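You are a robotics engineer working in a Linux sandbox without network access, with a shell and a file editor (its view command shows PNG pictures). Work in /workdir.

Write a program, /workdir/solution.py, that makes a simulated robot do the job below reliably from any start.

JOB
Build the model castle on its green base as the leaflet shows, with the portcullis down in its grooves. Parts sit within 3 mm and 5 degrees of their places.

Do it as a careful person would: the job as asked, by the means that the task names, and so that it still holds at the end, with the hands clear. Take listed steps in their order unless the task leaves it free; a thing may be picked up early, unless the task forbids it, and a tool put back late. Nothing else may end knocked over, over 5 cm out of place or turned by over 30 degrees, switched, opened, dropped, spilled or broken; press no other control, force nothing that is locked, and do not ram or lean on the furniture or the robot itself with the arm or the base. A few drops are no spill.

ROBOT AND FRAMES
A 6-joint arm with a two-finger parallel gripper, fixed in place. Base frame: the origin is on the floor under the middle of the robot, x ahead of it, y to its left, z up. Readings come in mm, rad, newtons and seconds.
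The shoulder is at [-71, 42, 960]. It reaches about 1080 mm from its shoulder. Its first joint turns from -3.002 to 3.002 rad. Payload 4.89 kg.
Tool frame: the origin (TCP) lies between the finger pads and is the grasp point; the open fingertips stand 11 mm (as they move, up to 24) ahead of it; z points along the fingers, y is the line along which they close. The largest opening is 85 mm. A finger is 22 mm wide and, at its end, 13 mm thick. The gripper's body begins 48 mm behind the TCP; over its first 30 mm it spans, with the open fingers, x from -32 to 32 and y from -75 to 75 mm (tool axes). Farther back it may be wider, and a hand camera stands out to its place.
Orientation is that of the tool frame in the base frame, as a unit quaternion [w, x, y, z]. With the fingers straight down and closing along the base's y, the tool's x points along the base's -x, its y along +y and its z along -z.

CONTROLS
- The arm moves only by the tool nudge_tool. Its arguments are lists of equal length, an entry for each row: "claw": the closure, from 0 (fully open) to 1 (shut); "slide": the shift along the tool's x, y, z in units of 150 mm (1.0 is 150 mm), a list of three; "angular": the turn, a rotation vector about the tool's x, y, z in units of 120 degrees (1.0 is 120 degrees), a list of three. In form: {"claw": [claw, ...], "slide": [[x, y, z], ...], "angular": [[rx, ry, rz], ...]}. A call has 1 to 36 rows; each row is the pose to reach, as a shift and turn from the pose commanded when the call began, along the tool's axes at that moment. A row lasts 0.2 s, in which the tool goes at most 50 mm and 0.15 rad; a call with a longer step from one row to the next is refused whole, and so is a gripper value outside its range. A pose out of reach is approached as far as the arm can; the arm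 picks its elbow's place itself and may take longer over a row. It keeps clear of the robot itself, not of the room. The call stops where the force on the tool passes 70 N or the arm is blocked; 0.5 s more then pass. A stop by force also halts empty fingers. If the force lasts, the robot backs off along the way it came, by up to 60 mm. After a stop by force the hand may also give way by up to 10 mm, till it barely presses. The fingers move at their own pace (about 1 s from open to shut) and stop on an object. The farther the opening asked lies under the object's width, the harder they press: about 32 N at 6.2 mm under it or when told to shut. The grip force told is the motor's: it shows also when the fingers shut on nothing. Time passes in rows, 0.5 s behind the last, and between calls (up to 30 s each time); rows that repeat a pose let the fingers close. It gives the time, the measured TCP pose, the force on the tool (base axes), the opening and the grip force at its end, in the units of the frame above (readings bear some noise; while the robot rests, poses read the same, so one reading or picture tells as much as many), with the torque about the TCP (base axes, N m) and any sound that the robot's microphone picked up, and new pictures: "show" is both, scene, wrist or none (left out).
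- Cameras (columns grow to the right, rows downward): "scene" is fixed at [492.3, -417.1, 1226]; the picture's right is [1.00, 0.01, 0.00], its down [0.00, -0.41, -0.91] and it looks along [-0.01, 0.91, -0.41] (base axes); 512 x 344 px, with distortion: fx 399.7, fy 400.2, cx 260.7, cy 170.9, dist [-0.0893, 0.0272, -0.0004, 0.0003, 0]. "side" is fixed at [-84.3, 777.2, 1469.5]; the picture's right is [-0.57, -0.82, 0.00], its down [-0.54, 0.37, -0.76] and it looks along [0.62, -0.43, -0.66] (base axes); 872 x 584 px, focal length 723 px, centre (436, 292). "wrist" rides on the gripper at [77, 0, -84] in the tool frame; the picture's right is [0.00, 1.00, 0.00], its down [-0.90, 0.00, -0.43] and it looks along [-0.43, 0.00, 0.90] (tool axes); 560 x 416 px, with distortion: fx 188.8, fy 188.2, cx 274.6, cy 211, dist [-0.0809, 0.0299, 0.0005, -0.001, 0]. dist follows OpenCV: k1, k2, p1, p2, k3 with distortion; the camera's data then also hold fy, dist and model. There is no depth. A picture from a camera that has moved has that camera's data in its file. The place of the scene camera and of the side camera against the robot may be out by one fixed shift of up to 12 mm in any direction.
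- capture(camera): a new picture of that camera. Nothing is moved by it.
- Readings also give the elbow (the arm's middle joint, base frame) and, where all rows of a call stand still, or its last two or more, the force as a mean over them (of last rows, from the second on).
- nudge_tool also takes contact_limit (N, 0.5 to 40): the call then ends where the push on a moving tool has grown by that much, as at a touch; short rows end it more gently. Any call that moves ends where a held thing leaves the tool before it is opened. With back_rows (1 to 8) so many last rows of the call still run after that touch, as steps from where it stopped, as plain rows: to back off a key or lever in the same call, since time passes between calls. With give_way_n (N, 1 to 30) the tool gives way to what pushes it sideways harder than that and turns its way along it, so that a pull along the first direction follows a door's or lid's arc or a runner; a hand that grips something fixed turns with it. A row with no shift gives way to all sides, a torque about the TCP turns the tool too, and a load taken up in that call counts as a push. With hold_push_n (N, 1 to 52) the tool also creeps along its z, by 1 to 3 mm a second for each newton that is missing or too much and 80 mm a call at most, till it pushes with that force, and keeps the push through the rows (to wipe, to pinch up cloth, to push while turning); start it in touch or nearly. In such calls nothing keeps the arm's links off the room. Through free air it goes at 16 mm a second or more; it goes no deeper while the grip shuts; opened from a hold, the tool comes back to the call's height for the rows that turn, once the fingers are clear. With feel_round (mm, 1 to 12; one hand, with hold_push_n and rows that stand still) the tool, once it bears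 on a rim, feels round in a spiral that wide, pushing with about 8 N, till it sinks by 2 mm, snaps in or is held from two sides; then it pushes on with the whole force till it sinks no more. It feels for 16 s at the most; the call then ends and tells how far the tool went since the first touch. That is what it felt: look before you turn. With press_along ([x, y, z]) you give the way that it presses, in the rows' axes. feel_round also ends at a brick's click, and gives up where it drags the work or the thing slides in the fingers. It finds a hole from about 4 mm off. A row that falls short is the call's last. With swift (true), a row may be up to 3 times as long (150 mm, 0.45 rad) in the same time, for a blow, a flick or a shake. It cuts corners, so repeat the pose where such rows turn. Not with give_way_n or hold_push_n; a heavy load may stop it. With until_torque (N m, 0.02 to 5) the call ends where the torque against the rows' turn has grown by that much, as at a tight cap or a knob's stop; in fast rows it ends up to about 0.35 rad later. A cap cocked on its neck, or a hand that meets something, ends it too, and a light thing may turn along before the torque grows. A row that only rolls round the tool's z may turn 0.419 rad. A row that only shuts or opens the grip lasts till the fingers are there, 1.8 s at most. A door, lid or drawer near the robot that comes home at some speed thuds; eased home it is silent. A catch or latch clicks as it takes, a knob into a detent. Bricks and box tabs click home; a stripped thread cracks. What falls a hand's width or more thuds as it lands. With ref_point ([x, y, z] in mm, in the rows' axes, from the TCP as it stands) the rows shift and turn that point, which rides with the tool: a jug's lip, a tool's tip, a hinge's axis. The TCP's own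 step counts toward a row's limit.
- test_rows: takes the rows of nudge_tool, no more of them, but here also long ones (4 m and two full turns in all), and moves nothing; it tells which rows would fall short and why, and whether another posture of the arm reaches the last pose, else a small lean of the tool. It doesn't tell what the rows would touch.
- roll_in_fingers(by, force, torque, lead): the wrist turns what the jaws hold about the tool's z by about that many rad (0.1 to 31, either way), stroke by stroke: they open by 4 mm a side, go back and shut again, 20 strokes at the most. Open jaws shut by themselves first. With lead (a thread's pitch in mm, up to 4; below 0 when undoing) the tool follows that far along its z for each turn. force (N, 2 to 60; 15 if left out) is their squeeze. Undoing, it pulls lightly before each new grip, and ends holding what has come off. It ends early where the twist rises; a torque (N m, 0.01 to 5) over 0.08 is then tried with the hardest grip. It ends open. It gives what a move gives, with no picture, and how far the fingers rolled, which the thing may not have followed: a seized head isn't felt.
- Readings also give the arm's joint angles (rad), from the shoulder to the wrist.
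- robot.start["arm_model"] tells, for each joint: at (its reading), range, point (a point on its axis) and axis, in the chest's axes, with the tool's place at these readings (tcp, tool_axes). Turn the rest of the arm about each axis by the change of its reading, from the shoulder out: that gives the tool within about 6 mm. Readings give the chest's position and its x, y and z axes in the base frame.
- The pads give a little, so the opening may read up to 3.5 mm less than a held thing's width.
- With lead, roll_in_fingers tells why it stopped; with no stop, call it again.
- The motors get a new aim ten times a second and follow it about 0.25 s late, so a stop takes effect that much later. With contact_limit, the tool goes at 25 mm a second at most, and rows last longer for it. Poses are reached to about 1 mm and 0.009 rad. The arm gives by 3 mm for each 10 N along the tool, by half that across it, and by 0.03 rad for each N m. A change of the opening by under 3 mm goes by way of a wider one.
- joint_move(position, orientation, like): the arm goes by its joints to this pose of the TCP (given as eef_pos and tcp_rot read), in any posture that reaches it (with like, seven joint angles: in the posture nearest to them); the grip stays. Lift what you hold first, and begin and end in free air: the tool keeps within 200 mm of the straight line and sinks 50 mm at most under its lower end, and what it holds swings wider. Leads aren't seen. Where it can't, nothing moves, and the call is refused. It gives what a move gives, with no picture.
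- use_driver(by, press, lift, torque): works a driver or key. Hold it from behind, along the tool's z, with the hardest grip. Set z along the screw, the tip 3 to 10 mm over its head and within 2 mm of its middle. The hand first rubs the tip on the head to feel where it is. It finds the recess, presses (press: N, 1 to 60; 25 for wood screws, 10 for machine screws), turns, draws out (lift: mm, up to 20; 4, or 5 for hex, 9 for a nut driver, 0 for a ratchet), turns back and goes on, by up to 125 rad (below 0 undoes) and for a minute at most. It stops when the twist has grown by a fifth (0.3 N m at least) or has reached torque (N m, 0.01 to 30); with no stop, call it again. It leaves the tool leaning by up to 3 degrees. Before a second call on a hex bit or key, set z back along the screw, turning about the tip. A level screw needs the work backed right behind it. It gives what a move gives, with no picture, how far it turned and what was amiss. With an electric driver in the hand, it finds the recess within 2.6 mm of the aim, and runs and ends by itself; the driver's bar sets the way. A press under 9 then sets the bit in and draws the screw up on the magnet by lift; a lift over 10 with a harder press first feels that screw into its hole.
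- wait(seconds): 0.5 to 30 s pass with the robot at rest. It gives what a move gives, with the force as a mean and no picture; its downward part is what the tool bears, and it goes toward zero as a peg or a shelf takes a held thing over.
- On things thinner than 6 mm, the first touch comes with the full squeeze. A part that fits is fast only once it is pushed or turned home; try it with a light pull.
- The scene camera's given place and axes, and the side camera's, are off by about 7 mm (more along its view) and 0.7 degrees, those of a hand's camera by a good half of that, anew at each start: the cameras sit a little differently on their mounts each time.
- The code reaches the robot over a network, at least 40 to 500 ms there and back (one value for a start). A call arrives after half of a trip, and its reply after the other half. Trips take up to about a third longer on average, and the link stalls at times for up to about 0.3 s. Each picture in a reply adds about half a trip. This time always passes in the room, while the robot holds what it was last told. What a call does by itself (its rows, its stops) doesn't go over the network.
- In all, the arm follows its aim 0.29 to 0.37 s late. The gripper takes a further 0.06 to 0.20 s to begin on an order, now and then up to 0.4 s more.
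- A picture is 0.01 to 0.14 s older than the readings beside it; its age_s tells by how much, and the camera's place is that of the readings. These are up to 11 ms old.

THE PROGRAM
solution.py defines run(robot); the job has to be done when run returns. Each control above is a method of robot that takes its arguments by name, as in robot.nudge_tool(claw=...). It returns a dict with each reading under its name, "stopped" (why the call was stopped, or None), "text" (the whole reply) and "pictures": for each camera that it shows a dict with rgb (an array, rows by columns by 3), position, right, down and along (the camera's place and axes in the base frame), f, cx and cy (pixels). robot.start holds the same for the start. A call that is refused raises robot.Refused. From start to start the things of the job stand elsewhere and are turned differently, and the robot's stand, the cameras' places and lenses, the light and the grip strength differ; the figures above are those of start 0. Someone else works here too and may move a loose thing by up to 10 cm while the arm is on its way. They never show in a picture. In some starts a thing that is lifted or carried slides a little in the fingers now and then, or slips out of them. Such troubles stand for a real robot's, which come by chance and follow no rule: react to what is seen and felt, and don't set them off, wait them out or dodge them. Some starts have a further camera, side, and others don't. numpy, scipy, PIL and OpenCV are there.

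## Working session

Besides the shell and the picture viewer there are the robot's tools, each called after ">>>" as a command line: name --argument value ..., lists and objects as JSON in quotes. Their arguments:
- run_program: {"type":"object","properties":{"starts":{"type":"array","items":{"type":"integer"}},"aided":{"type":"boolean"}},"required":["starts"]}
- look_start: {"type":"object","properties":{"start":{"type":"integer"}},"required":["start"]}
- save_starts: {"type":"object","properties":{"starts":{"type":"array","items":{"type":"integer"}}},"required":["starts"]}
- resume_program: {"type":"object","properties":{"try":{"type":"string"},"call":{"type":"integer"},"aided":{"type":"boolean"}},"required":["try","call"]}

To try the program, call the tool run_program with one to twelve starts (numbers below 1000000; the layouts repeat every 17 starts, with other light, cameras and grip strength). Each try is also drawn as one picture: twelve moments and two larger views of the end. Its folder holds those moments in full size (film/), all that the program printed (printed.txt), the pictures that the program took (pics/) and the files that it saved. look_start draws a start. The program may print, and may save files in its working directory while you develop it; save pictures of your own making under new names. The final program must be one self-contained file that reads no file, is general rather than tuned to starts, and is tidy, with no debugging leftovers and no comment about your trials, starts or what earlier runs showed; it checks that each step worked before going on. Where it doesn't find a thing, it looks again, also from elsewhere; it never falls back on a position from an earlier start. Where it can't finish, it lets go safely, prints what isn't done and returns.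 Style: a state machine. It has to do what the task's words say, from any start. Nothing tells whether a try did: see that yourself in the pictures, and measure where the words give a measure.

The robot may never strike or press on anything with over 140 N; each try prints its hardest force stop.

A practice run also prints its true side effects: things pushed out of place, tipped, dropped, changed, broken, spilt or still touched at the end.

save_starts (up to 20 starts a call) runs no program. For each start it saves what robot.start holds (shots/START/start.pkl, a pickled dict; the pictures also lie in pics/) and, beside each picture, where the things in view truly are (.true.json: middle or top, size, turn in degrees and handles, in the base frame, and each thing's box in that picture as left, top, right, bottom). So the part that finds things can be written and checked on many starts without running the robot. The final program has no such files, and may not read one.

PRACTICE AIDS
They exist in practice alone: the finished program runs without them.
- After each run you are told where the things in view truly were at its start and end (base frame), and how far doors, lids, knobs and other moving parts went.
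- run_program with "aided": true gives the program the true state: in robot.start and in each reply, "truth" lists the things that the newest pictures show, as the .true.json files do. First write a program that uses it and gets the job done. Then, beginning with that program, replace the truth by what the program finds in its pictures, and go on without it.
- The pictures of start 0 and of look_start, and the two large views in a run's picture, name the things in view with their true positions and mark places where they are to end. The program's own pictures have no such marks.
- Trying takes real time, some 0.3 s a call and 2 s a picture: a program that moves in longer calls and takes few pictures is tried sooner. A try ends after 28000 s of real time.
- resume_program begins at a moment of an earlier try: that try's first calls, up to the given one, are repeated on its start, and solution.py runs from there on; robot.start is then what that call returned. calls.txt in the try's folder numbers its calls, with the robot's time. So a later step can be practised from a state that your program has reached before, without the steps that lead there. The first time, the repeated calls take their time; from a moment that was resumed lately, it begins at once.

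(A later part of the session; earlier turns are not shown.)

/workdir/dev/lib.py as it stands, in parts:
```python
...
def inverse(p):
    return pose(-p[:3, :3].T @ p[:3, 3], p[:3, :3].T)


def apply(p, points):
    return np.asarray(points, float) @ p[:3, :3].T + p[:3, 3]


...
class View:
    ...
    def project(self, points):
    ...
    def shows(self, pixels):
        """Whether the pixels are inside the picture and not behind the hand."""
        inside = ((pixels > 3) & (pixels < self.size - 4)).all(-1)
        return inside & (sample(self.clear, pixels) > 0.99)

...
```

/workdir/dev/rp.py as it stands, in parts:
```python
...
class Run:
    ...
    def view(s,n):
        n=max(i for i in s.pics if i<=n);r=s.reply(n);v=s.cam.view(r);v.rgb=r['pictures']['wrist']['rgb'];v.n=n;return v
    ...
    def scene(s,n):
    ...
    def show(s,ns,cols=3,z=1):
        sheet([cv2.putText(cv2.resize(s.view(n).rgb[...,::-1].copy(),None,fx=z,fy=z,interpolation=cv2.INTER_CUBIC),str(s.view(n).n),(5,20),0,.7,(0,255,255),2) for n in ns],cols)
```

```bash
cd /workdir/dev; cat src/70_job*
```

```text
# ---------------------------------------------------------------- the job

class State(Enum):
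    LOCATE = "find the base"
    CALIBRATE = "calibrate the hand camera on the base"
    SURVEY = "find the parts"
    PLAN = "choose the next part"
    SEARCH = "find a missing part"
    APPROACH = "go to the part"
    GRASP = "pick the part up"
    LIFT = "lift the part"
    CARRY = "carry the part to its place"
    SEAT = "seat the part"
    RELEASE = "let go of the part"
    SET_DOWN = "set the part down for a new grip"
    INSPECT = "check the castle"
    GIVE_UP = "give up"
    DONE = "done"


TOUCH = 4.5  # the growth of force that ends a guarded move
MAX_VISITS = 9  # of one state for one part
# Views of the base for calibration: where in its frame, and the hand's yaw, pitch and roll in degrees.
CALIBRATION_VIEWS = [((0, -20, 110), 60, 20, 0), ((-20, -20, 125), 30, 0, 0), ((-20, 20, 110), -30, 0, 0),
                     ((0, 0, 110), -90, 0, 22), ((0, 30, 125), -90, 0, 0), ((0, 0, 110), -90, 0, -22),
                     ((20, 20, 110), -150, 0, 0), ((20, -20, 125), 150, 0, 0)]
SURVEY_VIEWS = [((x, 0, 170), 180) for x in range(390, -400, -85)] + [((x, 190, 170), 0) for x in range(-500, 280, 85)]
ON_PEG = np.array([1.5, 1.5, 0.4, 0.012, 0.012, 0.04])  # freedom of a seated part


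def facing_out(place, height, turn=0.0):
    """The tool's pose over a place, with its camera looking away from the robot but for turn."""
    return within_reach(downward(place + UP * height, math.atan2(*(FIRST_AXIS - place)[1::-1]) + turn))


class Builder:
    """The state machine: each state is a method that does its step, checks it, and returns the next state."""

    def __init__(self, robot):
        self.robot, self.arm = robot, Arm(robot)
        self.camera = Camera(self.arm)
        self.visits, self.trouble = Counter(), None
        self.base = self.scene = self.slot = self.errand = self.load = None
        self.place = self.turn = None  # the stance at the slot, and which of its like turns the part has there
        self.last_seen = None  # where a part went missing

    def run(self):
        state = State.LOCATE
        while state is not State.DONE:
            log(f"[{self.robot.n}] {self.arm.reply['time']:.0f}s", state.name, self.slot and self.slot.shape.name, state=self)
            self.visits[state, self.slot] += 1
            if self.visits[state, self.slot] > MAX_VISITS and state is not State.PLAN:
                state = self.fail(f"I could not {state.value}")
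            try:
                state = getattr(self, state.name.lower())()
            except self.robot.Refused as refusal:
                state = State.DONE if state is State.GIVE_UP else self.fail(f"a move was refused: {refusal}")

    def fail(self, trouble):
        self.trouble = trouble
        return State.GIVE_UP

    def attempt(self, state):
        """How often this state has been entered for the present part before."""
        return self.visits[state, self.slot] - 1

    # -------- getting about

    def travel(self, goal):
        """Goes up, over everything, and to the goal or above it; returns a picture from where it got to."""
        arm, body = self.arm, hand_skin(round(self.arm.opening))[::2]
        if self.load:
            body = np.vstack([body, apply(self.load.in_hand, self.load.shape.skin[::3])])
            way, options = plan_way(self.scene, arm.pose, goal, body, 22, 25), {"contact_limit": TOUCH}
        else:
            way, options = plan_way(self.scene, arm.pose, goal, body, 88, 16), {}
        if way[0][2, 3] > arm.pose[2, 3] + 4 and \
                not arm.move(shifted(arm.pose, UP * min(70, way[0][2, 3] - arm.pose[2, 3])), way[0], stride=25, **options):
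            return self.camera.look()
        return self.camera.look(*way[1:], stride=32, **options)

    def rise(self, height):
        return self.arm.move(within_reach(shifted(self.arm.pose, UP * height)), stride=20)

    def let_go(self, opening):
        """Opens the fingers and draws them up clear of the part, which it returns."""
        arm, part, self.load = self.arm, self.load.part, None
        arm.set_opening(opening)
        arm.move(shifted(arm.pose, UP * (part.corners[:, 2].max() + 6 - apply(arm.pose, hand_skin(opening))[:, 2].min())), stride=14)
        return part

    # -------- finding out where things are

    def locate(self):
        """Finds the base in the fixed cameras' pictures and then from above, else by sweeping the hand camera."""
        fixed = [View(self.robot.capture(camera=name)["pictures"][name]) for name in self.robot.start["pictures"] if name != "wrist"]
        guess, _ = find_base(fixed, (450, 150, TABLE_GUESS), 600, 5)
        sweep = [FIRST_AXIS * LEVEL + [520 * math.cos(a), 520 * math.sin(a), TABLE_GUESS] for a in np.arange(60, -61, -24) * DEG]
        for place, height in [(guess[:3, 3], 260)] + [(place, 330) for place in sweep]:
            self.arm.move(shifted(self.arm.pose, UP * max(0, TABLE_GUESS + height - self.arm.pose[2, 3])))
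            found, match = find_base([self.camera.look(facing_out(place, height))], place, 150, 2.5)
            log("  base", found[:3, 3].round(), round(heading(found) / DEG), round(match, 2))
            if match > 0.72:
                self.base = Thing(BASE, found)
                return State.CALIBRATE
        return State.LOCATE

    def calibrate(self):
        base, views = self.base, []
        self.camera.mount = self.camera.nominal
        for place, yaw, pitch, roll in CALIBRATION_VIEWS:
            tool = downward(apply(base.pose, place), heading(base.pose) + yaw * DEG) @ pose(axes=rotation(np.array([roll, pitch, 0]) * DEG))
            if reachable(tool):
                views.append(self.camera.look(tool))
        likeness = calibrate(self.camera, views, base)
        agreement = best_fit(base, [base.pose, base.pose @ upright(0, 0, 0, math.pi)], views, widths=(3, 2.5, 1.5, 0.9))
        log("  calibrated", round(likeness, 2), round(agreement, 2), base.pose[:3, 3].round(1), round(heading(base.pose) / DEG, 1))
        if likeness < 0.82 or agreement < 0.7:
            return State.LOCATE
        self.camera.learn_colours(views, base)
        self.scene = Scene(base)
        return State.SURVEY

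    def survey(self):
        scene = self.scene
        tools = [within_reach(downward(apply(scene.base.pose, place), heading(scene.base.pose) + yaw * DEG)) for place, yaw in SURVEY_VIEWS]
        views = [self.camera.look(tool) for tool in tools if reachable(tool)]
        scan = Scan(scene.chart, views)
        scene.fixed += scan.leaflets()
        scene.find_missing(scan)
        scene.map_the_rest(views)
        log("  survey", len(scene.fixed), len(scene.loose), truth=self)
        return State.PLAN

    def search(self):
        """Looks for missing parts: round the place where one went missing, then over the whole table."""
        scene, attempt = self.scene, self.attempt(State.SEARCH)
        self.arm.set_opening(FULL_OPENING)
        if self.last_seen is not None:
            middle, self.last_seen = np.r_[self.last_seen[:2], scene.table], None
            chart = scene.chart_around(middle, 220, 2.0)
            tools = [facing_out(middle + 55 * np.array([math.cos(a), math.sin(a), 0]), 160, turn * DEG)
                     for a, turn in zip(np.arange(5) * 72 * DEG, (-100, -50, 0, 50, 100))]
        else:
            chart, frame = scene.chart, scene.chart.origin @ upright(520, 180, 0)
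            tools = [within_reach(downward(apply(frame, np.add(place, (-40 * (attempt % 2), 35 * (attempt % 3 - 1), 0))),
                                           heading(frame) + yaw * DEG)) for place, yaw in SURVEY_VIEWS]
        views = [self.travel(tool) for tool in tools if reachable(tool)]
        scene.forget_moved(views)
        scene.find_missing(Scan(chart, views), fallen=True)
        log("  search", [(s.name, scene.missing(s)) for s in FINDING_ORDER if scene.missing(s)], truth=self)
        return State.PLAN

    # -------- building

    def plan(self):
        scene = self.scene
        self.slot = next((slot for slot in scene.slots if not slot.part), None)
        if not self.slot:
            return State.INSPECT
        parts = [part for part in scene.loose if part.shape is self.slot.shape]
        if not parts or self.last_seen is not None:
            return State.SEARCH
        self.errand = plan_errand(scene, parts, self.slot)
        log("  errand", apply(inverse(scene.base.pose), self.errand.part.pose[:3, 3]).round(), "cost", round(self.errand.cost, 1), "open", self.errand.pick.opening, "lean", round(180 - tilt(self.errand.pick.tool) / DEG), "NOTE detour" * (self.errand.rest is not None))
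        if self.errand.cost == math.inf:
            return self.fail(f"there is no way to take hold of the {self.slot.shape.name}")
        return State.APPROACH

    def lose(self, part):
        """Notes that a part is not where it was thought to be."""
        self.scene.loose = [other for other in self.scene.loose if other is not part]
        self.last_seen, self.load = part.middle, None
        return State.SEARCH

    def follow(self, view):
        """Refits the part that is being fetched, and keeps the grip on it; returns how far it was off."""
        part, pick = self.errand.part, self.errand.pick
        before = part.pose
        agreement = best_fit(part, [before], [view], self.scene.others(part), freedom=ON_TABLE / 4)
        log("  follow", round(agreement, 2), round(gap(before, part.pose), 1), round(angle_between(before, part.pose) / DEG, 1), "col", round(colour_match(part, [view], self.scene.others(part)), 2), "bare", round(bare_share(part, [view], self.scene.others(part)), 2))
        pick.tool = part.pose @ inverse(before) @ pick.tool
        return gap(before, part.pose) if agreement > 0.5 and bare_share(part, [view], self.scene.others(part)) < 0.25 else math.inf

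    def approach(self):
        self.arm.claw = claw_for(self.errand.pick.opening)
        self.arm.opening = max(self.arm.opening, self.errand.pick.opening)
        view = self.travel(self.errand.pick.tool)
        moved = self.scene.forget_moved([view])
        if moved:
            return self.lose(moved[0])
        return State.GRASP if self.follow(view) < 5 else self.lose(self.errand.part)

    def grasp(self):
        arm, part, pick = self.arm, self.errand.part, self.errand.pick
        lowest = apply(pick.tool, hand_skin(pick.opening))[:, 2].min()
        above = shifted(pick.tool, UP * (part.corners[:, 2].max() + 5 - lowest))
        arm.settle(shifted(pick.tool, UP * min(70, arm.pose[2, 3] - pick.tool[2, 3])), within=2.5)
        clear = arm.settle(above, 1.5, contact_limit=TOUCH) and arm.move(shifted(pick.tool, UP * 1.5), contact_limit=TOUCH)
        if not clear or self.follow(self.camera.look()) > 5 or not arm.settle(pick.tool, 0.7, contact_limit=TOUCH):
            log("  no grasp", arm.stopped, arm.miss(pick.tool).round(1))
            self.rise(70)
            return self.lose(part)
        arm.set_opening(0)
        log("  closed", arm.opening, self.errand.width, arm.miss(pick.tool).round(1), arm.force)
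        if abs(arm.opening + 1 - self.errand.width) > 3.5:
            arm.set_opening(pick.opening)
            self.rise(70)
            return self.lose(part)
        view, miss = self.camera.look(), arm.miss(pick.tool)
        part.pose = view.tool @ inverse(shifted(pick.tool, -pick.tool[:3, 0] * (pick.tool[:3, 0] @ miss) - UP * miss[2])) @ part.pose
        before = part.pose
        agreement = fit(part, [view], self.scene.others(part), ON_TABLE / 25, widths=NARROW)
        log("  gripped", round(agreement, 2), ((part.pose - before)[:3, 3] @ view.tool[:3, :3]).round(1), round(angle_between(part.pose, before) / DEG, 1))
        self.scene.loose.remove(part)
        self.load = Load(arm, part, view)
        return State.LIFT

    def check_load(self, view):
        """The state that has to follow if the held part has dropped or slid, else None."""
        if self.load.is_gone:
            log("  dropped", self.load.shape.name, (self.load.part.middle - self.errand.part.middle).round())
            return self.lose(self.load.part)
        return None if self.load.track(view, self.scene.things) else State.SET_DOWN

    def lift(self):
        view = self.camera.look(shifted(self.arm.pose, UP * 20), contact_limit=TOUCH)
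        return self.check_load(view) or (State.CARRY if self.errand.rest is None else State.SET_DOWN)

    def look_at_castle(self, views):
        """Refits the castle, and the parts that are to bear the next; returns whether it is about where it was."""
        scene, load = self.scene, [self.load.part] if self.load else []
        before = scene.base.pose
        agreement = scene.refit_castle(views, load, freedom=ON_TABLE / 5)
        log("  castle", round(agreement, 2), (scene.base.pose - before)[:2, 3].round(1), round(wrap(heading(scene.base.pose) - heading(before)) / DEG, 1))
        if agreement < 0.5:
            scene.move_castle(find_base(views, before[:3, 3], 130, 2)[0])
            scene.refit_castle(views, load, widths=(3, 2.5, 1.5, 0.9))
        return gap(before, scene.base.pose) < 4

    def tool_at(self, height, aside=0.0):
        """The tool's pose that has the held part this high over its seat, and aside by this share of the slot's via."""
        shift = UP * height + self.scene.base.pose[:3, :3] @ self.slot.via * aside
        return shifted(self.scene.place_of(self.slot), shift) @ self.turn @ self.load.grip.tool

    def carry(self):
        scene, slot, load = self.scene, self.slot, self.load
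        place = scene.place_of(slot)
        self.place = Room(scene, place[:3, 3]).best_stance(place, slot.shape, load.grip, scene.base.pose[:3, :3] @ slot.via)
        if self.place.cost == math.inf:
            log("  NOTE no room")
            return State.SET_DOWN
        self.turn = inverse(place) @ self.place.tool @ load.in_hand
        goal = self.tool_at(slot.depth + 30, 1)
        view = self.travel(goal)
        if mishap := self.check_load(view):
            return mishap
        if gap(view.tool, within_reach(goal)) > 15:
            log("  NOTE carry stopped", gap(view.tool, goal))
            self.rise(20)
            return State.CARRY
        return State.SEAT if self.look_at_castle([view]) else State.CARRY

    def seat(self):
        """Brings the part just over its peg, looks again, and tries there and in a ring round it till the part sinks in."""
        arm, slot, attempt = self.arm, self.slot, self.attempt(State.SEAT)
        foot, over = self.load.in_hand[:3, 3], slot.depth + 3
        arm.settle(self.tool_at(-arm.miss(self.tool_at(0), foot)[2], 1), 1.5, foot)
        clear = arm.move(self.tool_at(over + 2, 1), contact_limit=TOUCH) and arm.settle(self.tool_at(over, 0.5), 1.2, foot, contact_limit=TOUCH)
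        log("  NOTE blocked" * (not clear), quiet=clear)
        view = self.camera.look()
        if mishap := self.check_load(view):
            return mishap
        if self.look_at_castle([view]) and clear:
            ring = [(1.3 + 1.2 * (attempt % 2)) * np.array([math.cos(a), math.sin(a), 0]) for a in np.arange(6) * 120.0 * DEG + np.repeat([0, 60 * DEG], 3)]
            for aim in [np.zeros(3), *ring]:
                arm.settle(shifted(self.tool_at(slot.depth + 1.8), aim), 0.45, self.load.in_hand[:3, 3], contact_limit=TOUCH)
                log("  over", (-arm.miss(self.tool_at(0), self.load.in_hand[:3, 3]) @ self.scene.base.pose[:3, :3]).round(1), arm.stopped and "STOP")
                if self.press() and not self.load.is_gone:
                    return State.RELEASE
                if self.load.is_gone:
                    return self.lose(self.load.part)
        self.rise(25)
        return State.SET_DOWN if attempt % 2 else State.CARRY

    def press(self):
        """Lowers the part till it is home, easing it where it binds; returns whether it got there."""
        arm, slot, foot, binds = self.arm, self.slot, self.load.in_hand[:3, 3], 0
        while binds < 5:
            miss = arm.miss(self.tool_at(-3), foot)
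            aside = 0.12 * arm.force * LEVEL if binds else 0.5 * miss * LEVEL * (miss[2] > 3 - slot.depth)
            free = arm.move(shifted(arm.pose, aside + UP * max(miss[2], -12)), stride=4, contact_limit=TOUCH + binds)
            height = -arm.miss(self.tool_at(0), foot)[2]
            log("  press", (-arm.miss(self.tool_at(0), foot) @ self.scene.base.pose[:3, :3]).round(1), (arm.force @ self.scene.base.pose[:3, :3]).round(1), "free" if free else "stop")
            if height < (-1.5 if free else 1.2 if not binds else slot.slack):
                return True
            if not free and height > slot.depth - 1.2:
                return False
            binds += not free
        arm.move(shifted(arm.pose, UP * (slot.depth + 2 - height)), stride=5)
        return False

    def release(self):
        scene, slot = self.scene, self.slot
        part = slot.part = self.let_go(self.place.opening)
        view = self.camera.look(shifted(self.arm.pose, UP * 25), stride=25)
        part.pose = scene.place_of(slot) @ self.turn
        self.look_at_castle([view])
        agreement = fit(part, [view], scene.others(part), ON_PEG / (5 if slot.shape is PORTCULLIS else 1), widths=(1.3, 0.9))
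        distance, angle = scene.error(slot)
        log("  placed", round(agreement, 2), (part.pose - scene.base.pose @ slot.seat)[:3, 3] @ scene.base.pose[:3, :3] // 0.1 / 10, round(angle / DEG, 1), "col", round(colour_match(part, [view], scene.others(part)), 2), truth=self)
        return State.PLAN

    def set_down(self):
        """Puts the held part on the table, or back in its holder, and has it found again there."""
        arm, load, rest = self.arm, self.load, self.errand.rest
        stance = plan_set_down(self.scene, load, np.eye(4) if rest is None else rest, urgent=rest is None)
        if stance.cost == math.inf:
            return self.fail(f"there is no room to set the {load.shape.name} down")
        log("  set down at", apply(inverse(self.scene.base.pose), stance.tool[:3, 3]).round(), round(stance.cost, 1))
        place = stance.tool @ load.in_hand
        if gap(load.part.pose, place) > 8 or angle_between(arm.pose, stance.tool) > 25 * DEG:
            view = self.travel(stance.tool)
            if self.check_load(view) is State.SEARCH:
                return State.SEARCH
        goal = place @ load.grip.tool
        arm.settle(shifted(goal, UP * max(-arm.miss(goal)[2], 3)), 1.0, contact_limit=TOUCH)
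        touched = not arm.move(shifted(goal, -UP * 16), stride=6, contact_limit=TOUCH)
        log("  set down", touched, arm.miss(goal).round(1))
        if load.is_gone:
            return self.lose(load.part)
        if not touched or arm.miss(goal)[2] < -18:
            self.rise(25)
            return State.SET_DOWN
        return self.lose(self.let_go(stance.opening))

    def inspect(self):
        scene = self.scene
        self.arm.set_opening(FULL_OPENING)
        views = [self.travel(facing_out(apply(scene.base.pose, (x, y, 0)), 175, turn * DEG))
                 for x, y, turn in ((-40, 20, -120), (-30, -40, -40), (0, -70, 0), (30, -40, 40), (40, 20, 120))]
        self.look_at_castle(views)
        for slot in scene.slots:
            agreement = best_fit(slot.part, [slot.part.pose], views, scene.others(slot.part), freedom=ON_PEG)
            distance, angle = scene.error(slot)
            log("  final", slot.shape.name, round(agreement, 2), round(distance, 1), round(angle / DEG, 1), "col", round(colour_match(slot.part, views, scene.others(slot.part)), 2))
        self.arm.move(facing_out(scene.base.pose[:3, 3], 300))
        print("The castle is built.")
        return State.DONE

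    def give_up(self):
        """Lowers a held part till it rests, lets go, backs off, and tells what is not done."""
        if self.load:
            self.set_down()
        if self.load:
            self.arm.move(shifted(self.arm.pose, UP * (self.scene.table - 2 - self.load.part.corners[:, 2].min())), contact_limit=TOUCH)
            self.let_go(min(FULL_OPENING, round(self.load.width + 12)))
        self.rise(max(0, TABLE_GUESS + 280 - self.arm.pose[2, 3]))
        slots = self.scene.slots if self.scene else castle_plan()
        print(f"Stopped, since {self.trouble}. Not built in:", ", ".join(slot.shape.name for slot in slots if not slot.part))
        return State.DONE


def run(robot):
    Builder(robot).run()
```

```bash
cd /workdir/dev; cat build.py dev_log.py ed.py rp.py dbg.py sm.py t19.py; ls; ls /workdir /workdir/tries 2>/dev/null | head -80
```

```text
import glob,sys,re
src=''.join(open(f).read() for f in sorted(glob.glob('/workdir/dev/src/*.py')))
lg=open('/workdir/dev/dev_log.py').read()
open('/workdir/dev/lib.py','w').write(src+'\n'+lg)
if sys.argv[1:]==['final']:
    out=''.join(l for l in src.splitlines(True) if not re.match(r'\s*log\(',l))
    open('/workdir/solution.py','w').write(out.rstrip()+'\n')
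elif len(sys.argv)>1:
    extra=''.join(open(f).read() for f in sys.argv[1:] if f!='-')
    open('/workdir/solution.py','w').write(src+'\n'+lg+'\n'+extra)
import pickle, traceback, time as _time
np.set_printoptions(suppress=True, linewidth=200)
_OUT=[]
def truth_errors(job):
    tr=job.robot.truth; out=[]; sc=job.scene
    if not tr: return ''
    for t in tr:
        c=np.array(t['centre']); things=[p for p in sc.things if p.shape.name.split()[-1] in t['name'] and p.shape not in (ROOF,)]
        if not things: continue
        p=min(things,key=lambda p:np.linalg.norm(p.middle-c)); d=(c-p.middle)@sc.base.pose[:3,:3]
        if np.linalg.norm(d)>2.2 or t.get('tilt',0)>3: out.append(f"{t['name']} {d.round()} tilt {t.get('tilt')}")
    return 'TRUTH '+'; '.join(out) if out else ''
_SNAP=[]
def snap(job,name):
    sc,cam=job.scene,job.camera; T=lambda t:t and (t.shape.name,t.pose.copy())
    d=dict(n=job.robot.n,state=name,mount=cam.mount,white=cam.white,bare=cam.bare,held=job.load and job.load.in_hand)
    if sc:
        d.update(origin=sc.chart.origin,base=sc.base.pose,built=[T(s.part) for s in sc.slots],loose=[T(t) for t in sc.loose],fixed=[T(t) for t in sc.fixed],
                 slot=job.slot and sc.slots.index(job.slot),part=job.errand and T(job.errand.part),pick=job.errand and job.errand.pick.tool,width=job.errand and job.errand.width)
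        if name=='PLAN' and not any('clutter' in x for x in _SNAP): d.update(clutter=sc.clutter.astype(np.uint8),top=sc.table_top.copy())
    _SNAP.append(d)
def log(*a, quiet=False, state=None, truth=None):
    if not _OUT: _OUT.extend([open('out.txt','w'),open('all.txt','w')])
    if state is not None: snap(state,a[1])
    if truth is not None: a=a+(truth_errors(truth),)
    for f in _OUT[quiet:]: print(*a, file=f, flush=True)
class Spy:
    def __init__(s, robot):
        s.r=robot; s.start=robot.start; s.Refused=robot.Refused; s.n=0; s.truth=robot.start.get('truth'); s.calls=[('start',{},s.strip(robot.start))]
    def strip(s,r):
        r=dict(r); r['pictures']={k:{a:b for a,b in v.items() if a!='rgb'} for k,v in (r.get('pictures') or {}).items()}; return r
    def __getattr__(s, name):
        def call(**kw):
            r=getattr(s.r,name)(**kw); s.n+=1; s.calls.append((name,kw,s.strip(r)))
            if r.get('truth'): s.truth=r['truth']
            return r
        return call
def run(robot):
    spy=Spy(robot); t0=_time.process_time()
    try: Builder(spy).run()
    except Exception: log(traceback.format_exc())
    finally:
        log('cpu',round(_time.process_time()-t0),'calls',spy.n); pickle.dump((spy.calls,_SNAP),open('calls.pkl','wb'))
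def sub(f,a,b):
    f='/workdir/dev/src/'+next(n for n in sorted(__import__('os').listdir('/workdir/dev/src')) if n.startswith(f))
    s=open(f).read(); assert a in s,(f,a); open(f,'w').write(s.replace(a,b,1))
def cut(f,a,b,new):
    f='/workdir/dev/src/'+next(n for n in sorted(__import__('os').listdir('/workdir/dev/src')) if n.startswith(f))
    s=open(f).read(); i=s.index(a); j=s.index(b,i+1) if b else len(s); open(f,'w').write(s[:i]+new+s[j:])
from dbg import *
import lib,sys,os
from PIL import Image
lib._OUT.extend([sys.stdout,open('/tmp/allx.txt','w')])
SH={x.name:x for x in vars(lib).values() if isinstance(x,Shape)}
class Run:
    def __init__(s,name):
        s.dir=sorted(glob.glob(f'/workdir/runs/{name}'))[-1];d=pickle.load(open(s.dir+'/calls.pkl','rb'))
        s.calls,s.snaps=d if isinstance(d,tuple) else (d,[])
        s.files={};k=0;fs=sorted(glob.glob(s.dir+'/pics/*_wrist.png'),key=lambda f:int(f.split('/')[-1].split('_')[0]))
        s.pics=[i for i,c in enumerate(s.calls) if 'wrist' in c[2]['pictures']]
        assert len(fs)==len(s.pics),(len(fs),len(s.pics))
        s.files=dict(zip(s.pics,fs));s.cam=mkcam(s.reply(0))
        if s.snaps: x=s.snaps[-1];s.cam.mount,s.cam.white,s.cam.bare=x['mount'],x['white'],x['bare']
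    def reply(s,n):
        r=dict(s.calls[n][2])
        if n in s.files: r['pictures']={'wrist':dict(r['pictures']['wrist'],rgb=np.array(Image.open(s.files[n]).convert('RGB')))}
        return r
    def view(s,n):
        n=max(i for i in s.pics if i<=n);r=s.reply(n);v=s.cam.view(r);v.rgb=r['pictures']['wrist']['rgb'];v.n=n;return v
    def snap(s,n): return [x for x in s.snaps if x['n']<=n][-1]
    def scene(s,n):
        x=s.snap(n);T=lambda t:t and Thing(SH[t[0]],t[1].copy())
        S=Scene(Thing(BASE,x['origin']@upright(520,180,0)));S.base.pose=x['base'].copy()
        for sl,t in zip(S.slots,x['built']): sl.part=T(t)
        S.loose=[T(t) for t in x['loose']];S.fixed=[T(t) for t in x['fixed']]
        c=[y for y in s.snaps if 'clutter' in y]
        if c: S.clutter,S.table_top=c[0]['clutter'].astype(np.float32),c[0]['top']
        S.part=T(x['part']);S.held=x['held'];S.slot=x['slot'] is not None and S.slots[x['slot']]
        S.loose=[S.part if S.part and np.allclose(t.pose,S.part.pose) else t for t in S.loose]
        return S
    def show(s,ns,cols=3,z=1):
        sheet([cv2.putText(cv2.resize(s.view(n).rgb[...,::-1].copy(),None,fx=z,fy=z,interpolation=cv2.INTER_CUBIC),str(s.view(n).n),(5,20),0,.7,(0,255,255),2) for n in ns],cols)
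from lib import *
import pickle,glob,json,time
class FakeRobot:
    def __init__(s,start): s.start=start
def mkcam(start): return Camera(Arm(FakeRobot(start)))
def overlay(view,things,others=(),half=50,z=4,at=None,gamma=.75):
    u,v=view.project(things[0].middle if at is None else at)
    M=np.array([[z,0,-(u-half)*z],[0,z,-(v-half)*z]])
    rgb=view.rgb if hasattr(view,'rgb') else tones2rgb(view.tones)
    im=cv2.warpAffine(rgb[...,::-1].copy(),M,(int(2*half*z),int(2*half*z)),flags=cv2.INTER_CUBIC)
    im=(255*(im/255.)**gamma).astype(np.uint8)
    for t in things:
        p=edge_profiles(t,view,[o for o in list(others)+list(things) if o is not t])[0]
        for q in view.project(p)@M[:,:2].T+M[:,2]: cv2.circle(im,tuple(np.round(q*4).astype(int).tolist()),4,(255,0,255),-1,cv2.LINE_AA,2)
    return im
def tones2rgb(t):
    g=t[...,0]-t[...,1]/7.5+t[...,2]/6
    return np.clip(np.exp(np.dstack([g+t[...,1]/2.5,g,g-t[...,2]/2]))-12,0,255).astype(np.uint8)
def sheet(ims,n,out='/workdir/v/a.png'):
    ims=list(ims)
    while len(ims)%n: ims.append(ims[0]*0)
    cv2.imwrite(out,np.vstack([np.hstack(ims[i:i+n]) for i in range(0,len(ims),n)]))
def load(s,run='009'):
    import os
    L=pickle.load(open(f'/workdir/runs/{run}_start{s}/log.pkl','rb'));cam=mkcam(L[0][1]);f=f'/workdir/dev/c_{run}_{s}.pkl'
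    def mk(r): v=cam.view(r);v.rgb=r['pictures']['wrist']['rgb'];return v
    if not os.path.exists(f):
        V=[mk(r) for t,r in L if t=='cal'];tr=L[0][1]['truth'][0]
        b=Thing(BASE,upright(*tr['centre'][:2],740,tr['yaw']*DEG));calibrate(cam,V,b);fit(b,V);pickle.dump((cam.mount,b.pose),open(f,'wb'))
    cam.mount,p=pickle.load(open(f,'rb'))
    cam.learn_colours([mk(r) for t,r in L if t=='cal'],Thing(BASE,p))
    return L,cam,Thing(BASE,p),[mk(r) for t,r in L if t=='sur'],[mk(r) for t,r in L if t in('cal','high')]
"""summarise runs: python3 sm.py 011"""
import sys,glob,re
fl=lambda l:[float(x) for x in re.findall(r'-?\d+\.\d*',l)]
for d in sorted(glob.glob(f'/workdir/runs/{sys.argv[1]}*')):
    L=open(d+'/out.txt').read().splitlines();print('==',d.split('/')[-1],L[-1],'|',open(d+'/printed.txt').read().strip()[:90])
    cur='';overs=0;out=[];prev=''
    for l in L:
        if l.startswith('['):
            m=l.split();cur=m[0]+' '+' '.join(m[2:])
            if m[2]=='SEARCH' or m[2]=='SET_DOWN': out.append(cur)
            if m[2]=='RELEASE' and overs>2: out.append(f'{cur}: {overs} tries')
            if m[2]=='RELEASE' or m[2]=='PLAN': overs=0
            continue
        w=l.split()
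        if not w: continue
        bad=False
        if w[0]=='over': overs+=1
        if w[0]=='follow': bad=float(w[1])<.6 or float(w[2])>2.5
        if w[0]=='gripped': bad=float(w[1])<.6 or max(map(abs,fl(l)[1:]))>1.6
        if w[0]=='castle': bad=float(w[1])<.65 or max(map(abs,fl(l)[1:]))>2
        if w[0]=='in': bad=float(w[2])<.55 or max(map(abs,fl(l)[1:-1]))>2.5
        if w[0]=='placed': bad=float(w[1])<.6 or max(map(abs,fl(l.split('TRUTH')[0])[1:]))>2
        if w[0]=='final': bad=fl(l)[0]<.55 or fl(l)[1]>2 or fl(l)[2]>3
        if w[0]=='SLID': l+=prev
        if w[0] in('dropped','no','Traceback','File','SLID','set') or 'NOTE' in l or 'Error' in l or 'TRUTH' in l or 'STOP' in l: bad=True
        if bad: out.append(f'{cur}: {" ".join(l.split())}')
        prev=l
    n=int(sys.argv[2]) if len(sys.argv)>2 else 14
    for o in out[:n]: print('  ',o[:200])
    if len(out)>n: print('   ...',len(out)-n,'more')
from rp import *
R=Run(sys.argv[1])
for n in range(int(sys.argv[2]),int(sys.argv[3])):
    nm,kw,r=R.calls[n];print(n,nm[:5],round(r['time'],2),len(kw.get('claw',[])),kw.get('claw',[0])[0],np.round(r['eef_pos'],1),r['ft_force'],r['grip_width'],r['grasp_force'],(r['stopped'] or '')[:50],'pic' if r['pictures'] else '', [l for l in r['text'].split('\n') if 'sound' in l.lower() or 'hear' in l.lower()])
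build.py
c_009_18.pkl
c_009_19.pkl
c_009_23.pkl
c_009_24.pkl
c_009_25.pkl
c_009_29.pkl
c_009_31.pkl
c_009_32.pkl
cal0.py
cal1.py
cand_18.pkl
cand_19.pkl
cand_23.pkl
cand_24.pkl
cand_25.pkl
cand_29.pkl
cand_31.pkl
cand_32.pkl
crops.py
dbg.py
dev_log.py
dips.py
e1.py
e2.py
e3.py
e4.py
e_head.py
ed.py
exp2_common.py
exp_common.py
leaf.py
leafcmp.py
lib.py
meas.py
meas2.py
meas3.py
poses5.pkl
rect.py
rp.py
seats.py
shw.py
sm.py
src
src_011
t1.py
t10.py
t11.py
t12.py
t13.py
t14.py
t15.py
t16.py
t17.py
t18.py
t19.py
t2.py
t20.py
t21.py
t22.py
t23.py
t24.py
t25.py
t26.py
t27.py
t3.py
t4.py
t4b.py
t5.py
t6.py
t7.py
t8.py
t9.py
util.py
x5.npy
x6_0.npy
x6_2.npy
x6_6.npy
/workdir:
dev
pics
runs
shots
solution.py
start0
v
```

```bash
cd /workdir/dev; cat t26.py t27.py t25.py; python3 sm.py 012_start18 40; python3 sm.py 012_start13 40
```

```text
from rp import *
lib._OUT[0]=open('/tmp/o.txt','w')
def ledges(view):
    t=blur(view.tones*np.float32([1,.5,.5]),0.7);e=np.sqrt((np.gradient(t,axis=0)**2).sum(2));e=cv2.blur(e,(3,1))
    e=e/(blur(e,3)+0.012);return e-blur(e,2.5)
out=[]
for d in sys.argv[2:]:
    R=Run('012_start'+d);sn=R.snaps
    for i,x in enumerate(sn):
        if x['state']!='LIFT': continue
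        j=next((k for k in range(i,len(sn)) if sn[k]['state'] in('RELEASE','SET_DOWN','SEARCH')),len(sn)-1)
        ref=R.view(x['n']);sh=SH[x['part'][0]];part=Thing(sh,ref.tool@x['held']);S=R.scene(x['n'])
        m=np.zeros_like(ref.clear)
        for s in sh.solids: cv2.fillConvexPoly(m,cv2.convexHull(np.round(ref.project(apply(part.pose,s.corners))).astype(np.int32)),1)
        pa=np.argwhere(cv2.erode(m,np.ones((5,5),np.uint8))*ref.clear>0)[:,::-1];pb=np.argwhere(cv2.dilate(cv2.erode(m,np.ones((1,3),np.uint8)),np.ones((5,1),np.uint8))*ref.clear>0)[:,::-1]
        for p in [p for p in R.pics if x['n']<p<=sn[j]['n']]:
            v=R.view(p)
            if R.calls[p][2]['grip_width']<2: continue
            prof=[]
            for f,px in((grain,pa),(ledges,pb)):
                a=sample(f(ref),px);b=sample(f(v),px+np.outer(np.arange(-20,21),[0,1])[:,None]);prof.append(unit(b-b.mean(1,keepdims=True))@unit(a-a.mean()))
            t=Thing(sh,v.tool@x['held']);F=v.tool[:3,:3];st=[shifted(turned(t.pose,F[:,1]*a,v.tool[:3,3]),-UP*dr) for dr in(3,6,10,14,19) for a in (0,-.15,.15)]
            n=fit(t,[v],S.things,IN_HAND,F,NARROW);res=[]
            for s0 in st:
                u=Thing(sh,s0);a=fit(u,[v],S.things,np.array([1.5,.5,4,.01,.2,.02]),F);h=inverse(v.tool)@u.pose@inverse(x['held'])
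                res.append([a,*(apply(h,(0,0,12))-(0,0,12))[::2],rotation_vector(h[:3,:3])[1]/DEG])
            out.append((d,p,sh.name,prof,n,np.array(res)))
pickle.dump(out,open(sys.argv[1],'wb'))
import pickle,numpy as np
np.set_printoptions(suppress=True,linewidth=200)
D=pickle.load(open('/tmp/a.pkl','rb'))+pickle.load(open('/tmp/b.pkl','rb'));s=np.arange(-20,21);k=0
for d,p,nm,(g,l),n,res in D:
    f=lambda g:(g[abs(s)<2].max(),g[abs(s)>1].max(),s[abs(s)>1][g[abs(s)>1].argmax()])
    G,L=f(g),f(l);B=f((g+l)/2);r=res[res[:,0].argmax()]
    if B[0]-B[1]<0.1 or r[0]>n+.06: print(d,p,nm[:8],'g %.2f %.2f %d'%G,'l %.2f %.2f %d'%L,'b %.2f %.2f %d'%B,'edge %.2f %.2f'%(n,r[0]),r[1:].round())
print(len(D))
from rp import *
ims=[]
for name,n in [a.split(':') for a in sys.argv[1:]]:
    R=Run('012_start'+name);n=int(n);i=max(k for k,x in enumerate(R.snaps) if x['state']=='LIFT' and x['n']<=n);x=R.snaps[i]
    ns=[p for p in R.pics if p<x['n']][-1:]+[p for p in R.pics if p>=x['n']][:4]
    for p in ns:
        v=R.view(p);t=Thing(SH[x['part'][0]],v.tool@x['held']);ims.append(overlay(v,[Thing(t.shape,shifted(t.pose,UP*900))],at=t.middle,half=55,z=2.4))
sheet(ims,5)
== 012_start18 cpu 205 calls 351 | Stopped, since I could not find a missing part. Not built in: tall drum, long wall, short 
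   [85] CARRY tall drum: dropped tall drum [-10. 31. 43.]
   [88] SEARCH tall drum
   [88] SEARCH tall drum: search [('tall drum', 1)] TRUTH tall tower drum [ -15. -273. 2.] tilt 90; round battlement [ 8. -3. -1.] tilt 0
   [115] RELEASE tall drum: placed 0.87 [ 0. -0.4 -0.1] 0.2 col 0.82 TRUTH tall tower drum [ 125. -161. -27.] tilt 90; round battlement [ 8. -3. -1.] tilt 0
   [141] RELEASE tall drum: placed 0.88 [ 0.3 0. -0.1] 0.3 col 0.91 TRUTH tall tower drum [ 125. -161. -27.] tilt 90; round battlement [ 8. -3. -1.] tilt 0
   [144] SEARCH tall drum
   [144] SEARCH tall drum: search [('tall drum', 1)] TRUTH tall tower drum [ 125. -161. -27.] tilt 90; round battlement [ 8. -3. -1.] tilt 0
   [166] SEARCH tall drum
   [166] SEARCH tall drum: search [('tall drum', 1)] TRUTH tall tower drum [ 125. -161. -27.] tilt 90; round battlement [ 8. -3. -1.] tilt 0
   [189] SEARCH tall drum
   [189] SEARCH tall drum: search [('tall drum', 1)] TRUTH tall tower drum [ 125. -161. -27.] tilt 90; round battlement [ 8. -3. -1.] tilt 0
   [212] SEARCH tall drum
   [212] SEARCH tall drum: search [('tall drum', 1)] TRUTH tall tower drum [ 125. -161. -27.] tilt 90; round battlement [ 8. -3. -1.] tilt 0
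   [235] SEARCH tall drum
   [235] SEARCH tall drum: search [('tall drum', 1)] TRUTH tall tower drum [ 125. -161. -27.] tilt 90; round battlement [ 8. -3. -1.] tilt 0
   [258] SEARCH tall drum
   [258] SEARCH tall drum: search [('tall drum', 1)] TRUTH tall tower drum [ 125. -161. -27.] tilt 90; round battlement [ 8. -3. -1.] tilt 0
   [281] SEARCH tall drum
   [281] SEARCH tall drum: search [('tall drum', 1)] TRUTH tall tower drum [ 125. -161. -27.] tilt 90; round battlement [ 8. -3. -1.] tilt 0
   [304] SEARCH tall drum
   [304] SEARCH tall drum: search [('tall drum', 1)] TRUTH tall tower drum [ 125. -161. -27.] tilt 90; round battlement [ 8. -3. -1.] tilt 0
   [327] SEARCH tall drum
   [327] SEARCH tall drum: search [('tall drum', 1)] TRUTH tall tower drum [ 125. -161. -27.] tilt 90; round battlement [ 8. -3. -1.] tilt 0
   [350] SEARCH tall drum
== 012_start13 cpu 170 calls 388 | Stopped, since I could not go to the part. Not built in: gate pier, portcullis, lintel, ba
   [34] SEARCH keep
   [244] SEAT gate pier: SLID 0.82 [ 5.2 0.1 -3.1] [ 0.3 2.3 -0.1] 22.7 like 2135 [-0.11 -0.02 0.16 0.15 -0. ] 0.06
   [247] SET_DOWN gate pier
   [247] SET_DOWN gate pier: set down at [-111. 162. 44.] 51.1
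   [247] SET_DOWN gate pier: set down True [-0.5 -0.3 -0. ]
   [253] SEARCH gate pier
   [282] GRASP gate pier: no grasp None [ 0.3 -0.3 -3.1]
   [287] SEARCH gate pier
   [294] GRASP gate pier: no grasp None [ 0.4 0. -3.4]
   [299] SEARCH gate pier
   [306] GRASP gate pier: no grasp None [ 0.4 -0.2 -1.6]
   [311] SEARCH gate pier
   [318] GRASP gate pier: no grasp None [ 0.6 -0.5 -3.7]
   [324] SEARCH gate pier
   [331] GRASP gate pier: no grasp None [ 2.3 0.2 -1.1]
   [337] SEARCH gate pier
   [344] GRASP gate pier: no grasp None [ 0.4 -0.7 -0.9]
   [348] SEARCH gate pier
   [355] GRASP gate pier: no grasp None [ 0.4 -0.3 -2. ]
   [359] SEARCH gate pier
   [366] GRASP gate pier: no grasp None [-0. -0.3 -0.5]
   [370] SEARCH gate pier
   [377] GRASP gate pier: no grasp None [-0.7 -0.6 -1.3]
   [381] SEARCH gate pier
```

```bash
cd /workdir/dev; python3 sm.py 012_start25 60; python3 sm.py 012_start31 60
```

```text
== 012_start25 cpu 169 calls 461 | Stopped, since I could not go to the part. Not built in: lintel, battlement, battlement, s
   [86] LIFT tall drum: SLID 0.82 [ 0. 0.2 19.9] [-0.3 -0.1 0. ] 34.6 like 3887 [-0.02 0.01 0.03 0.03 0.02] 0.05
   [87] SET_DOWN tall drum
   [87] SET_DOWN tall drum: set down at [-259. 187. 65.] 4.8
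   [87] SET_DOWN tall drum: set down True [ 0.8 -0. -0.2]
   [91] SEARCH tall drum
   [226] RELEASE short wall: placed 0.59 [0.1 0.6 0.1] 0.3 col 0.93
   [336] LIFT lintel: SLID 0.76 [-0.1 -0.1 19.2] [ 0.4 -1.2 0.3] 34.8 like 3666 [-0.13 -0.09 -0.02 0.02 0.01] 0.12
   [337] SET_DOWN lintel
   [337] SET_DOWN lintel: set down at [-117. 143. 46.] 4.8
   [337] SET_DOWN lintel: set down True [ 0.1 -0.3 -0.6]
   [341] SEARCH lintel
   [349] PLAN lintel: errand [-117. 142. 26.] cost 42.6 open 46 lean 45 NOTE detour
   [363] SET_DOWN lintel
   [363] SET_DOWN lintel: set down at [-179. 101. 51.] 5.2
   [363] SET_DOWN lintel: SLID 0.88 [-1.6 -0.1 3.6] [ 0. -0.1 -0.1] 35.2 like 3620 [0.1 0.15 0.19 0.2 0.18] 0.18
   [363] SET_DOWN lintel: set down True [ 0.4 -1.2 -1.3]
   [370] SEARCH lintel
   [376] PLAN lintel: errand [-186. 124. 40.] cost 24.5 open 46 lean 45 NOTE detour
   [377] GRASP lintel: no grasp None [ 1.8 1.6 -1.3]
   [380] SEARCH lintel
   [386] PLAN lintel: errand [-186. 124. 40.] cost 24.5 open 46 lean 45 NOTE detour
   [396] SET_DOWN lintel
   [396] SET_DOWN lintel: set down at [-234. 120. 28.] 5.0
   [396] SET_DOWN lintel: SLID 0.68 [-0.7 0.2 -0.4] [ 0.2 -1.1 -0.2] 34.6 like 3459 [ 0.02 -0.02 -0.03 -0.02 -0.02] 0.13
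   [396] SET_DOWN lintel: set down True [-0.1 -0.8 0.3]
   [402] SEARCH lintel
   [409] PLAN lintel: errand [-244. 115. 26.] cost 42.6 open 46 lean 45 NOTE detour
   [420] SET_DOWN lintel
   [420] SET_DOWN lintel: set down at [-242. 100. 51.] 4.7
   [420] SET_DOWN lintel: SLID 0.88 [-1.1 -0.1 3.4] [-0. -1.2 -0.1] 35.0 like 3620 [-0.02 -0.03 -0.02 0.01 0.06] 0.15
   [420] SET_DOWN lintel: set down True [-0.8 -0.5 -1.6]
   [426] SEARCH lintel
   [432] PLAN lintel: errand [-243. 124. 40.] cost 24.5 open 46 lean 45 NOTE detour
   [433] SEARCH lintel
   [439] PLAN lintel: errand [-243. 124. 40.] cost 24.5 open 46 lean 45 NOTE detour
   [440] SEARCH lintel
   [446] PLAN lintel: errand [-243. 124. 40.] cost 24.5 open 46 lean 45 NOTE detour
   [447] SEARCH lintel
   [453] PLAN lintel: errand [-243. 124. 40.] cost 24.5 open 46 lean 45 NOTE detour
   [454] SEARCH lintel
   [460] PLAN lintel: errand [-243. 124. 40.] cost 24.5 open 46 lean 45 NOTE detour
== 012_start31 cpu 140 calls 451 | Stopped, since there is no room to set the battlement down. Not built in: battlement, shor
   [197] RELEASE short wall: placed 0.58 [0.3 0.2 0.1] 0.1 col 0.93
   [233] CARRY gate pier: SLID 0.88 [ 0. -0.5 0.2] [-0. -0.5 -0.6] 32.9 like 1934 [0.09 0.07 0.12 0.15 0.12] 0.26
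   [235] SET_DOWN gate pier
   [235] SET_DOWN gate pier: set down at [-176. -69. 47.] 31.7
   [235] SET_DOWN gate pier: SLID 0.85 [-1.2 -0.1 1. ] [-0. -1.1 0.4] 32.7 like 1934 [0.1 0.15 0.22 0.24 0.2 ] 0.22
   [235] SET_DOWN gate pier: set down True [ 0.4 -0.1 0.8]
   [240] SEARCH gate pier
   [255] LIFT gate pier: SLID 0.86 [-1. 0.1 3.3] [-0. -0.9 -0.1] 32.4 like 2081 [0.73 0.58 0.48 0.45 0.44] 0.82
   [256] SET_DOWN gate pier
   [256] SET_DOWN gate pier: set down at [ 97. 153. 50.] 4.7
   [256] SET_DOWN gate pier: set down True [-1.2 0.2 0.6]
   [262] SEARCH gate pier
   [278] CARRY gate pier: SLID 0.78 [-2.9 -0.6 9. ] [-1.2 -4.4 3.4] 32.3 like 2123 [0.18 0.17 0.15 0.13 0.12] 0.18
   [281] SET_DOWN gate pier
   [281] SET_DOWN gate pier: set down at [-240. -25. 55.] 45.1
   [281] SET_DOWN gate pier: SLID 0.88 [-5.9 0.4 16.7] [-0.4 -8.5 0.4] 32.7 like 2123 [0.2 0.2 0.18 0.14 0.1 ] 0.2
   [281] SET_DOWN gate pier: set down True [0.5 0.5 0.8]
   [287] SEARCH gate pier
   [331] CARRY gate pier: SLID 0.85 [-0.8 0. 3.1] [-0.1 -1.2 -0.4] 32.6 like 2103 [0.44 0.28 0.16 0.12 0.14] 0.58
   [334] SET_DOWN gate pier
   [334] SET_DOWN gate pier: set down at [242. -23. 49.] 45.6
   [334] SET_DOWN gate pier: SLID 0.87 [-1. 0.2 3.4] [-0.2 -0.8 -0.2] 32.7 like 2103 [0.54 0.41 0.28 0.2 0.17] 0.63
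   [334] SET_DOWN gate pier: set down True [ 0.8 -0.5 0.7]
   [339] SEARCH gate pier
   [445] CARRY battlement: SLID 0.74 [-0.2 0.1 -7.3] [ 0. 1.1 -0.4] 31.3 like 3176 [ 0.01 -0.03 -0.05 -0.01 0.08] 0.37
   [447] SET_DOWN battlement
```

```bash
cd /workdir/dev; cat > t30.py <<'E'
from rp import *
R=Run('012_start18');S=R.scene(144)
tr=[c[2].get('truth') for c in R.calls if c[2].get('truth')]
for n in range(84,170):
    t=R.calls[n][2].get('truth')
    if t:
        d=[x for x in t if x.get('tilt',0)>30]
        if d and n%5==0: print(n,d[0]['centre'],d[0].get('yaw'),apply(inverse(S.base.pose),d[0]['centre']).round())
P=np.array([554,204,760.])
ns=[n for n in R.pics if 88<n<170 and R.view(n).shows(R.view(n).project(P[None]))[0]]
print(ns)
ns=sorted(ns,key=lambda n:np.linalg.norm(R.view(n).eye-P))[:6]
print([ (n,np.linalg.norm(R.view(n).eye-P).round()) for n in ns])
R.show(ns)
E
python3 t30.py; ls /workdir/runs/012_start18
```

```text
90 [554.0, 204.0, 760.0] 87.0 [ 210. -101.   19.]
95 [554.0, 204.0, 760.0] 87.0 [ 210. -101.   19.]
100 [554.0, 204.0, 760.0] 87.0 [ 210. -101.   19.]
105 [554.0, 204.0, 760.0] 87.0 [ 210. -101.   19.]
110 [554.0, 204.0, 760.0] 87.0 [ 210. -101.   19.]
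115 [554.0, 204.0, 760.0] 87.0 [ 210. -101.   19.]
120 [554.0, 204.0, 760.0] 87.0 [ 210. -101.   19.]
125 [554.0, 204.0, 760.0] 87.0 [ 210. -101.   19.]
130 [554.0, 204.0, 760.0] 87.0 [ 210. -101.   19.]
135 [554.0, 204.0, 760.0] 87.0 [ 210. -101.   19.]
140 [554.0, 204.0, 760.0] 87.0 [ 210. -101.   19.]
145 [554.0, 204.0, 760.0] 87.0 [ 210. -101.   19.]
150 [554.0, 204.0, 760.0] 87.0 [ 210. -101.   19.]
155 [554.0, 204.0, 760.0] 87.0 [ 210. -101.   19.]
160 [554.0, 204.0, 760.0] 87.0 [ 210. -101.   19.]
165 [554.0, 204.0, 760.0] 87.0 [ 210. -101.   19.]
[92, 93, 94, 95, 105, 118, 147, 148, 149, 150, 151, 164, 165, 166, 169]
[(94, np.float64(227.0)), (105, np.float64(235.0)), (147, np.float64(241.0)), (148, np.float64(248.0)), (95, np.float64(250.0)), (118, np.float64(252.0))]
all.txt
calls.pkl
calls.txt
film
film.png
out.txt
pics
printed.txt
solution.py
```

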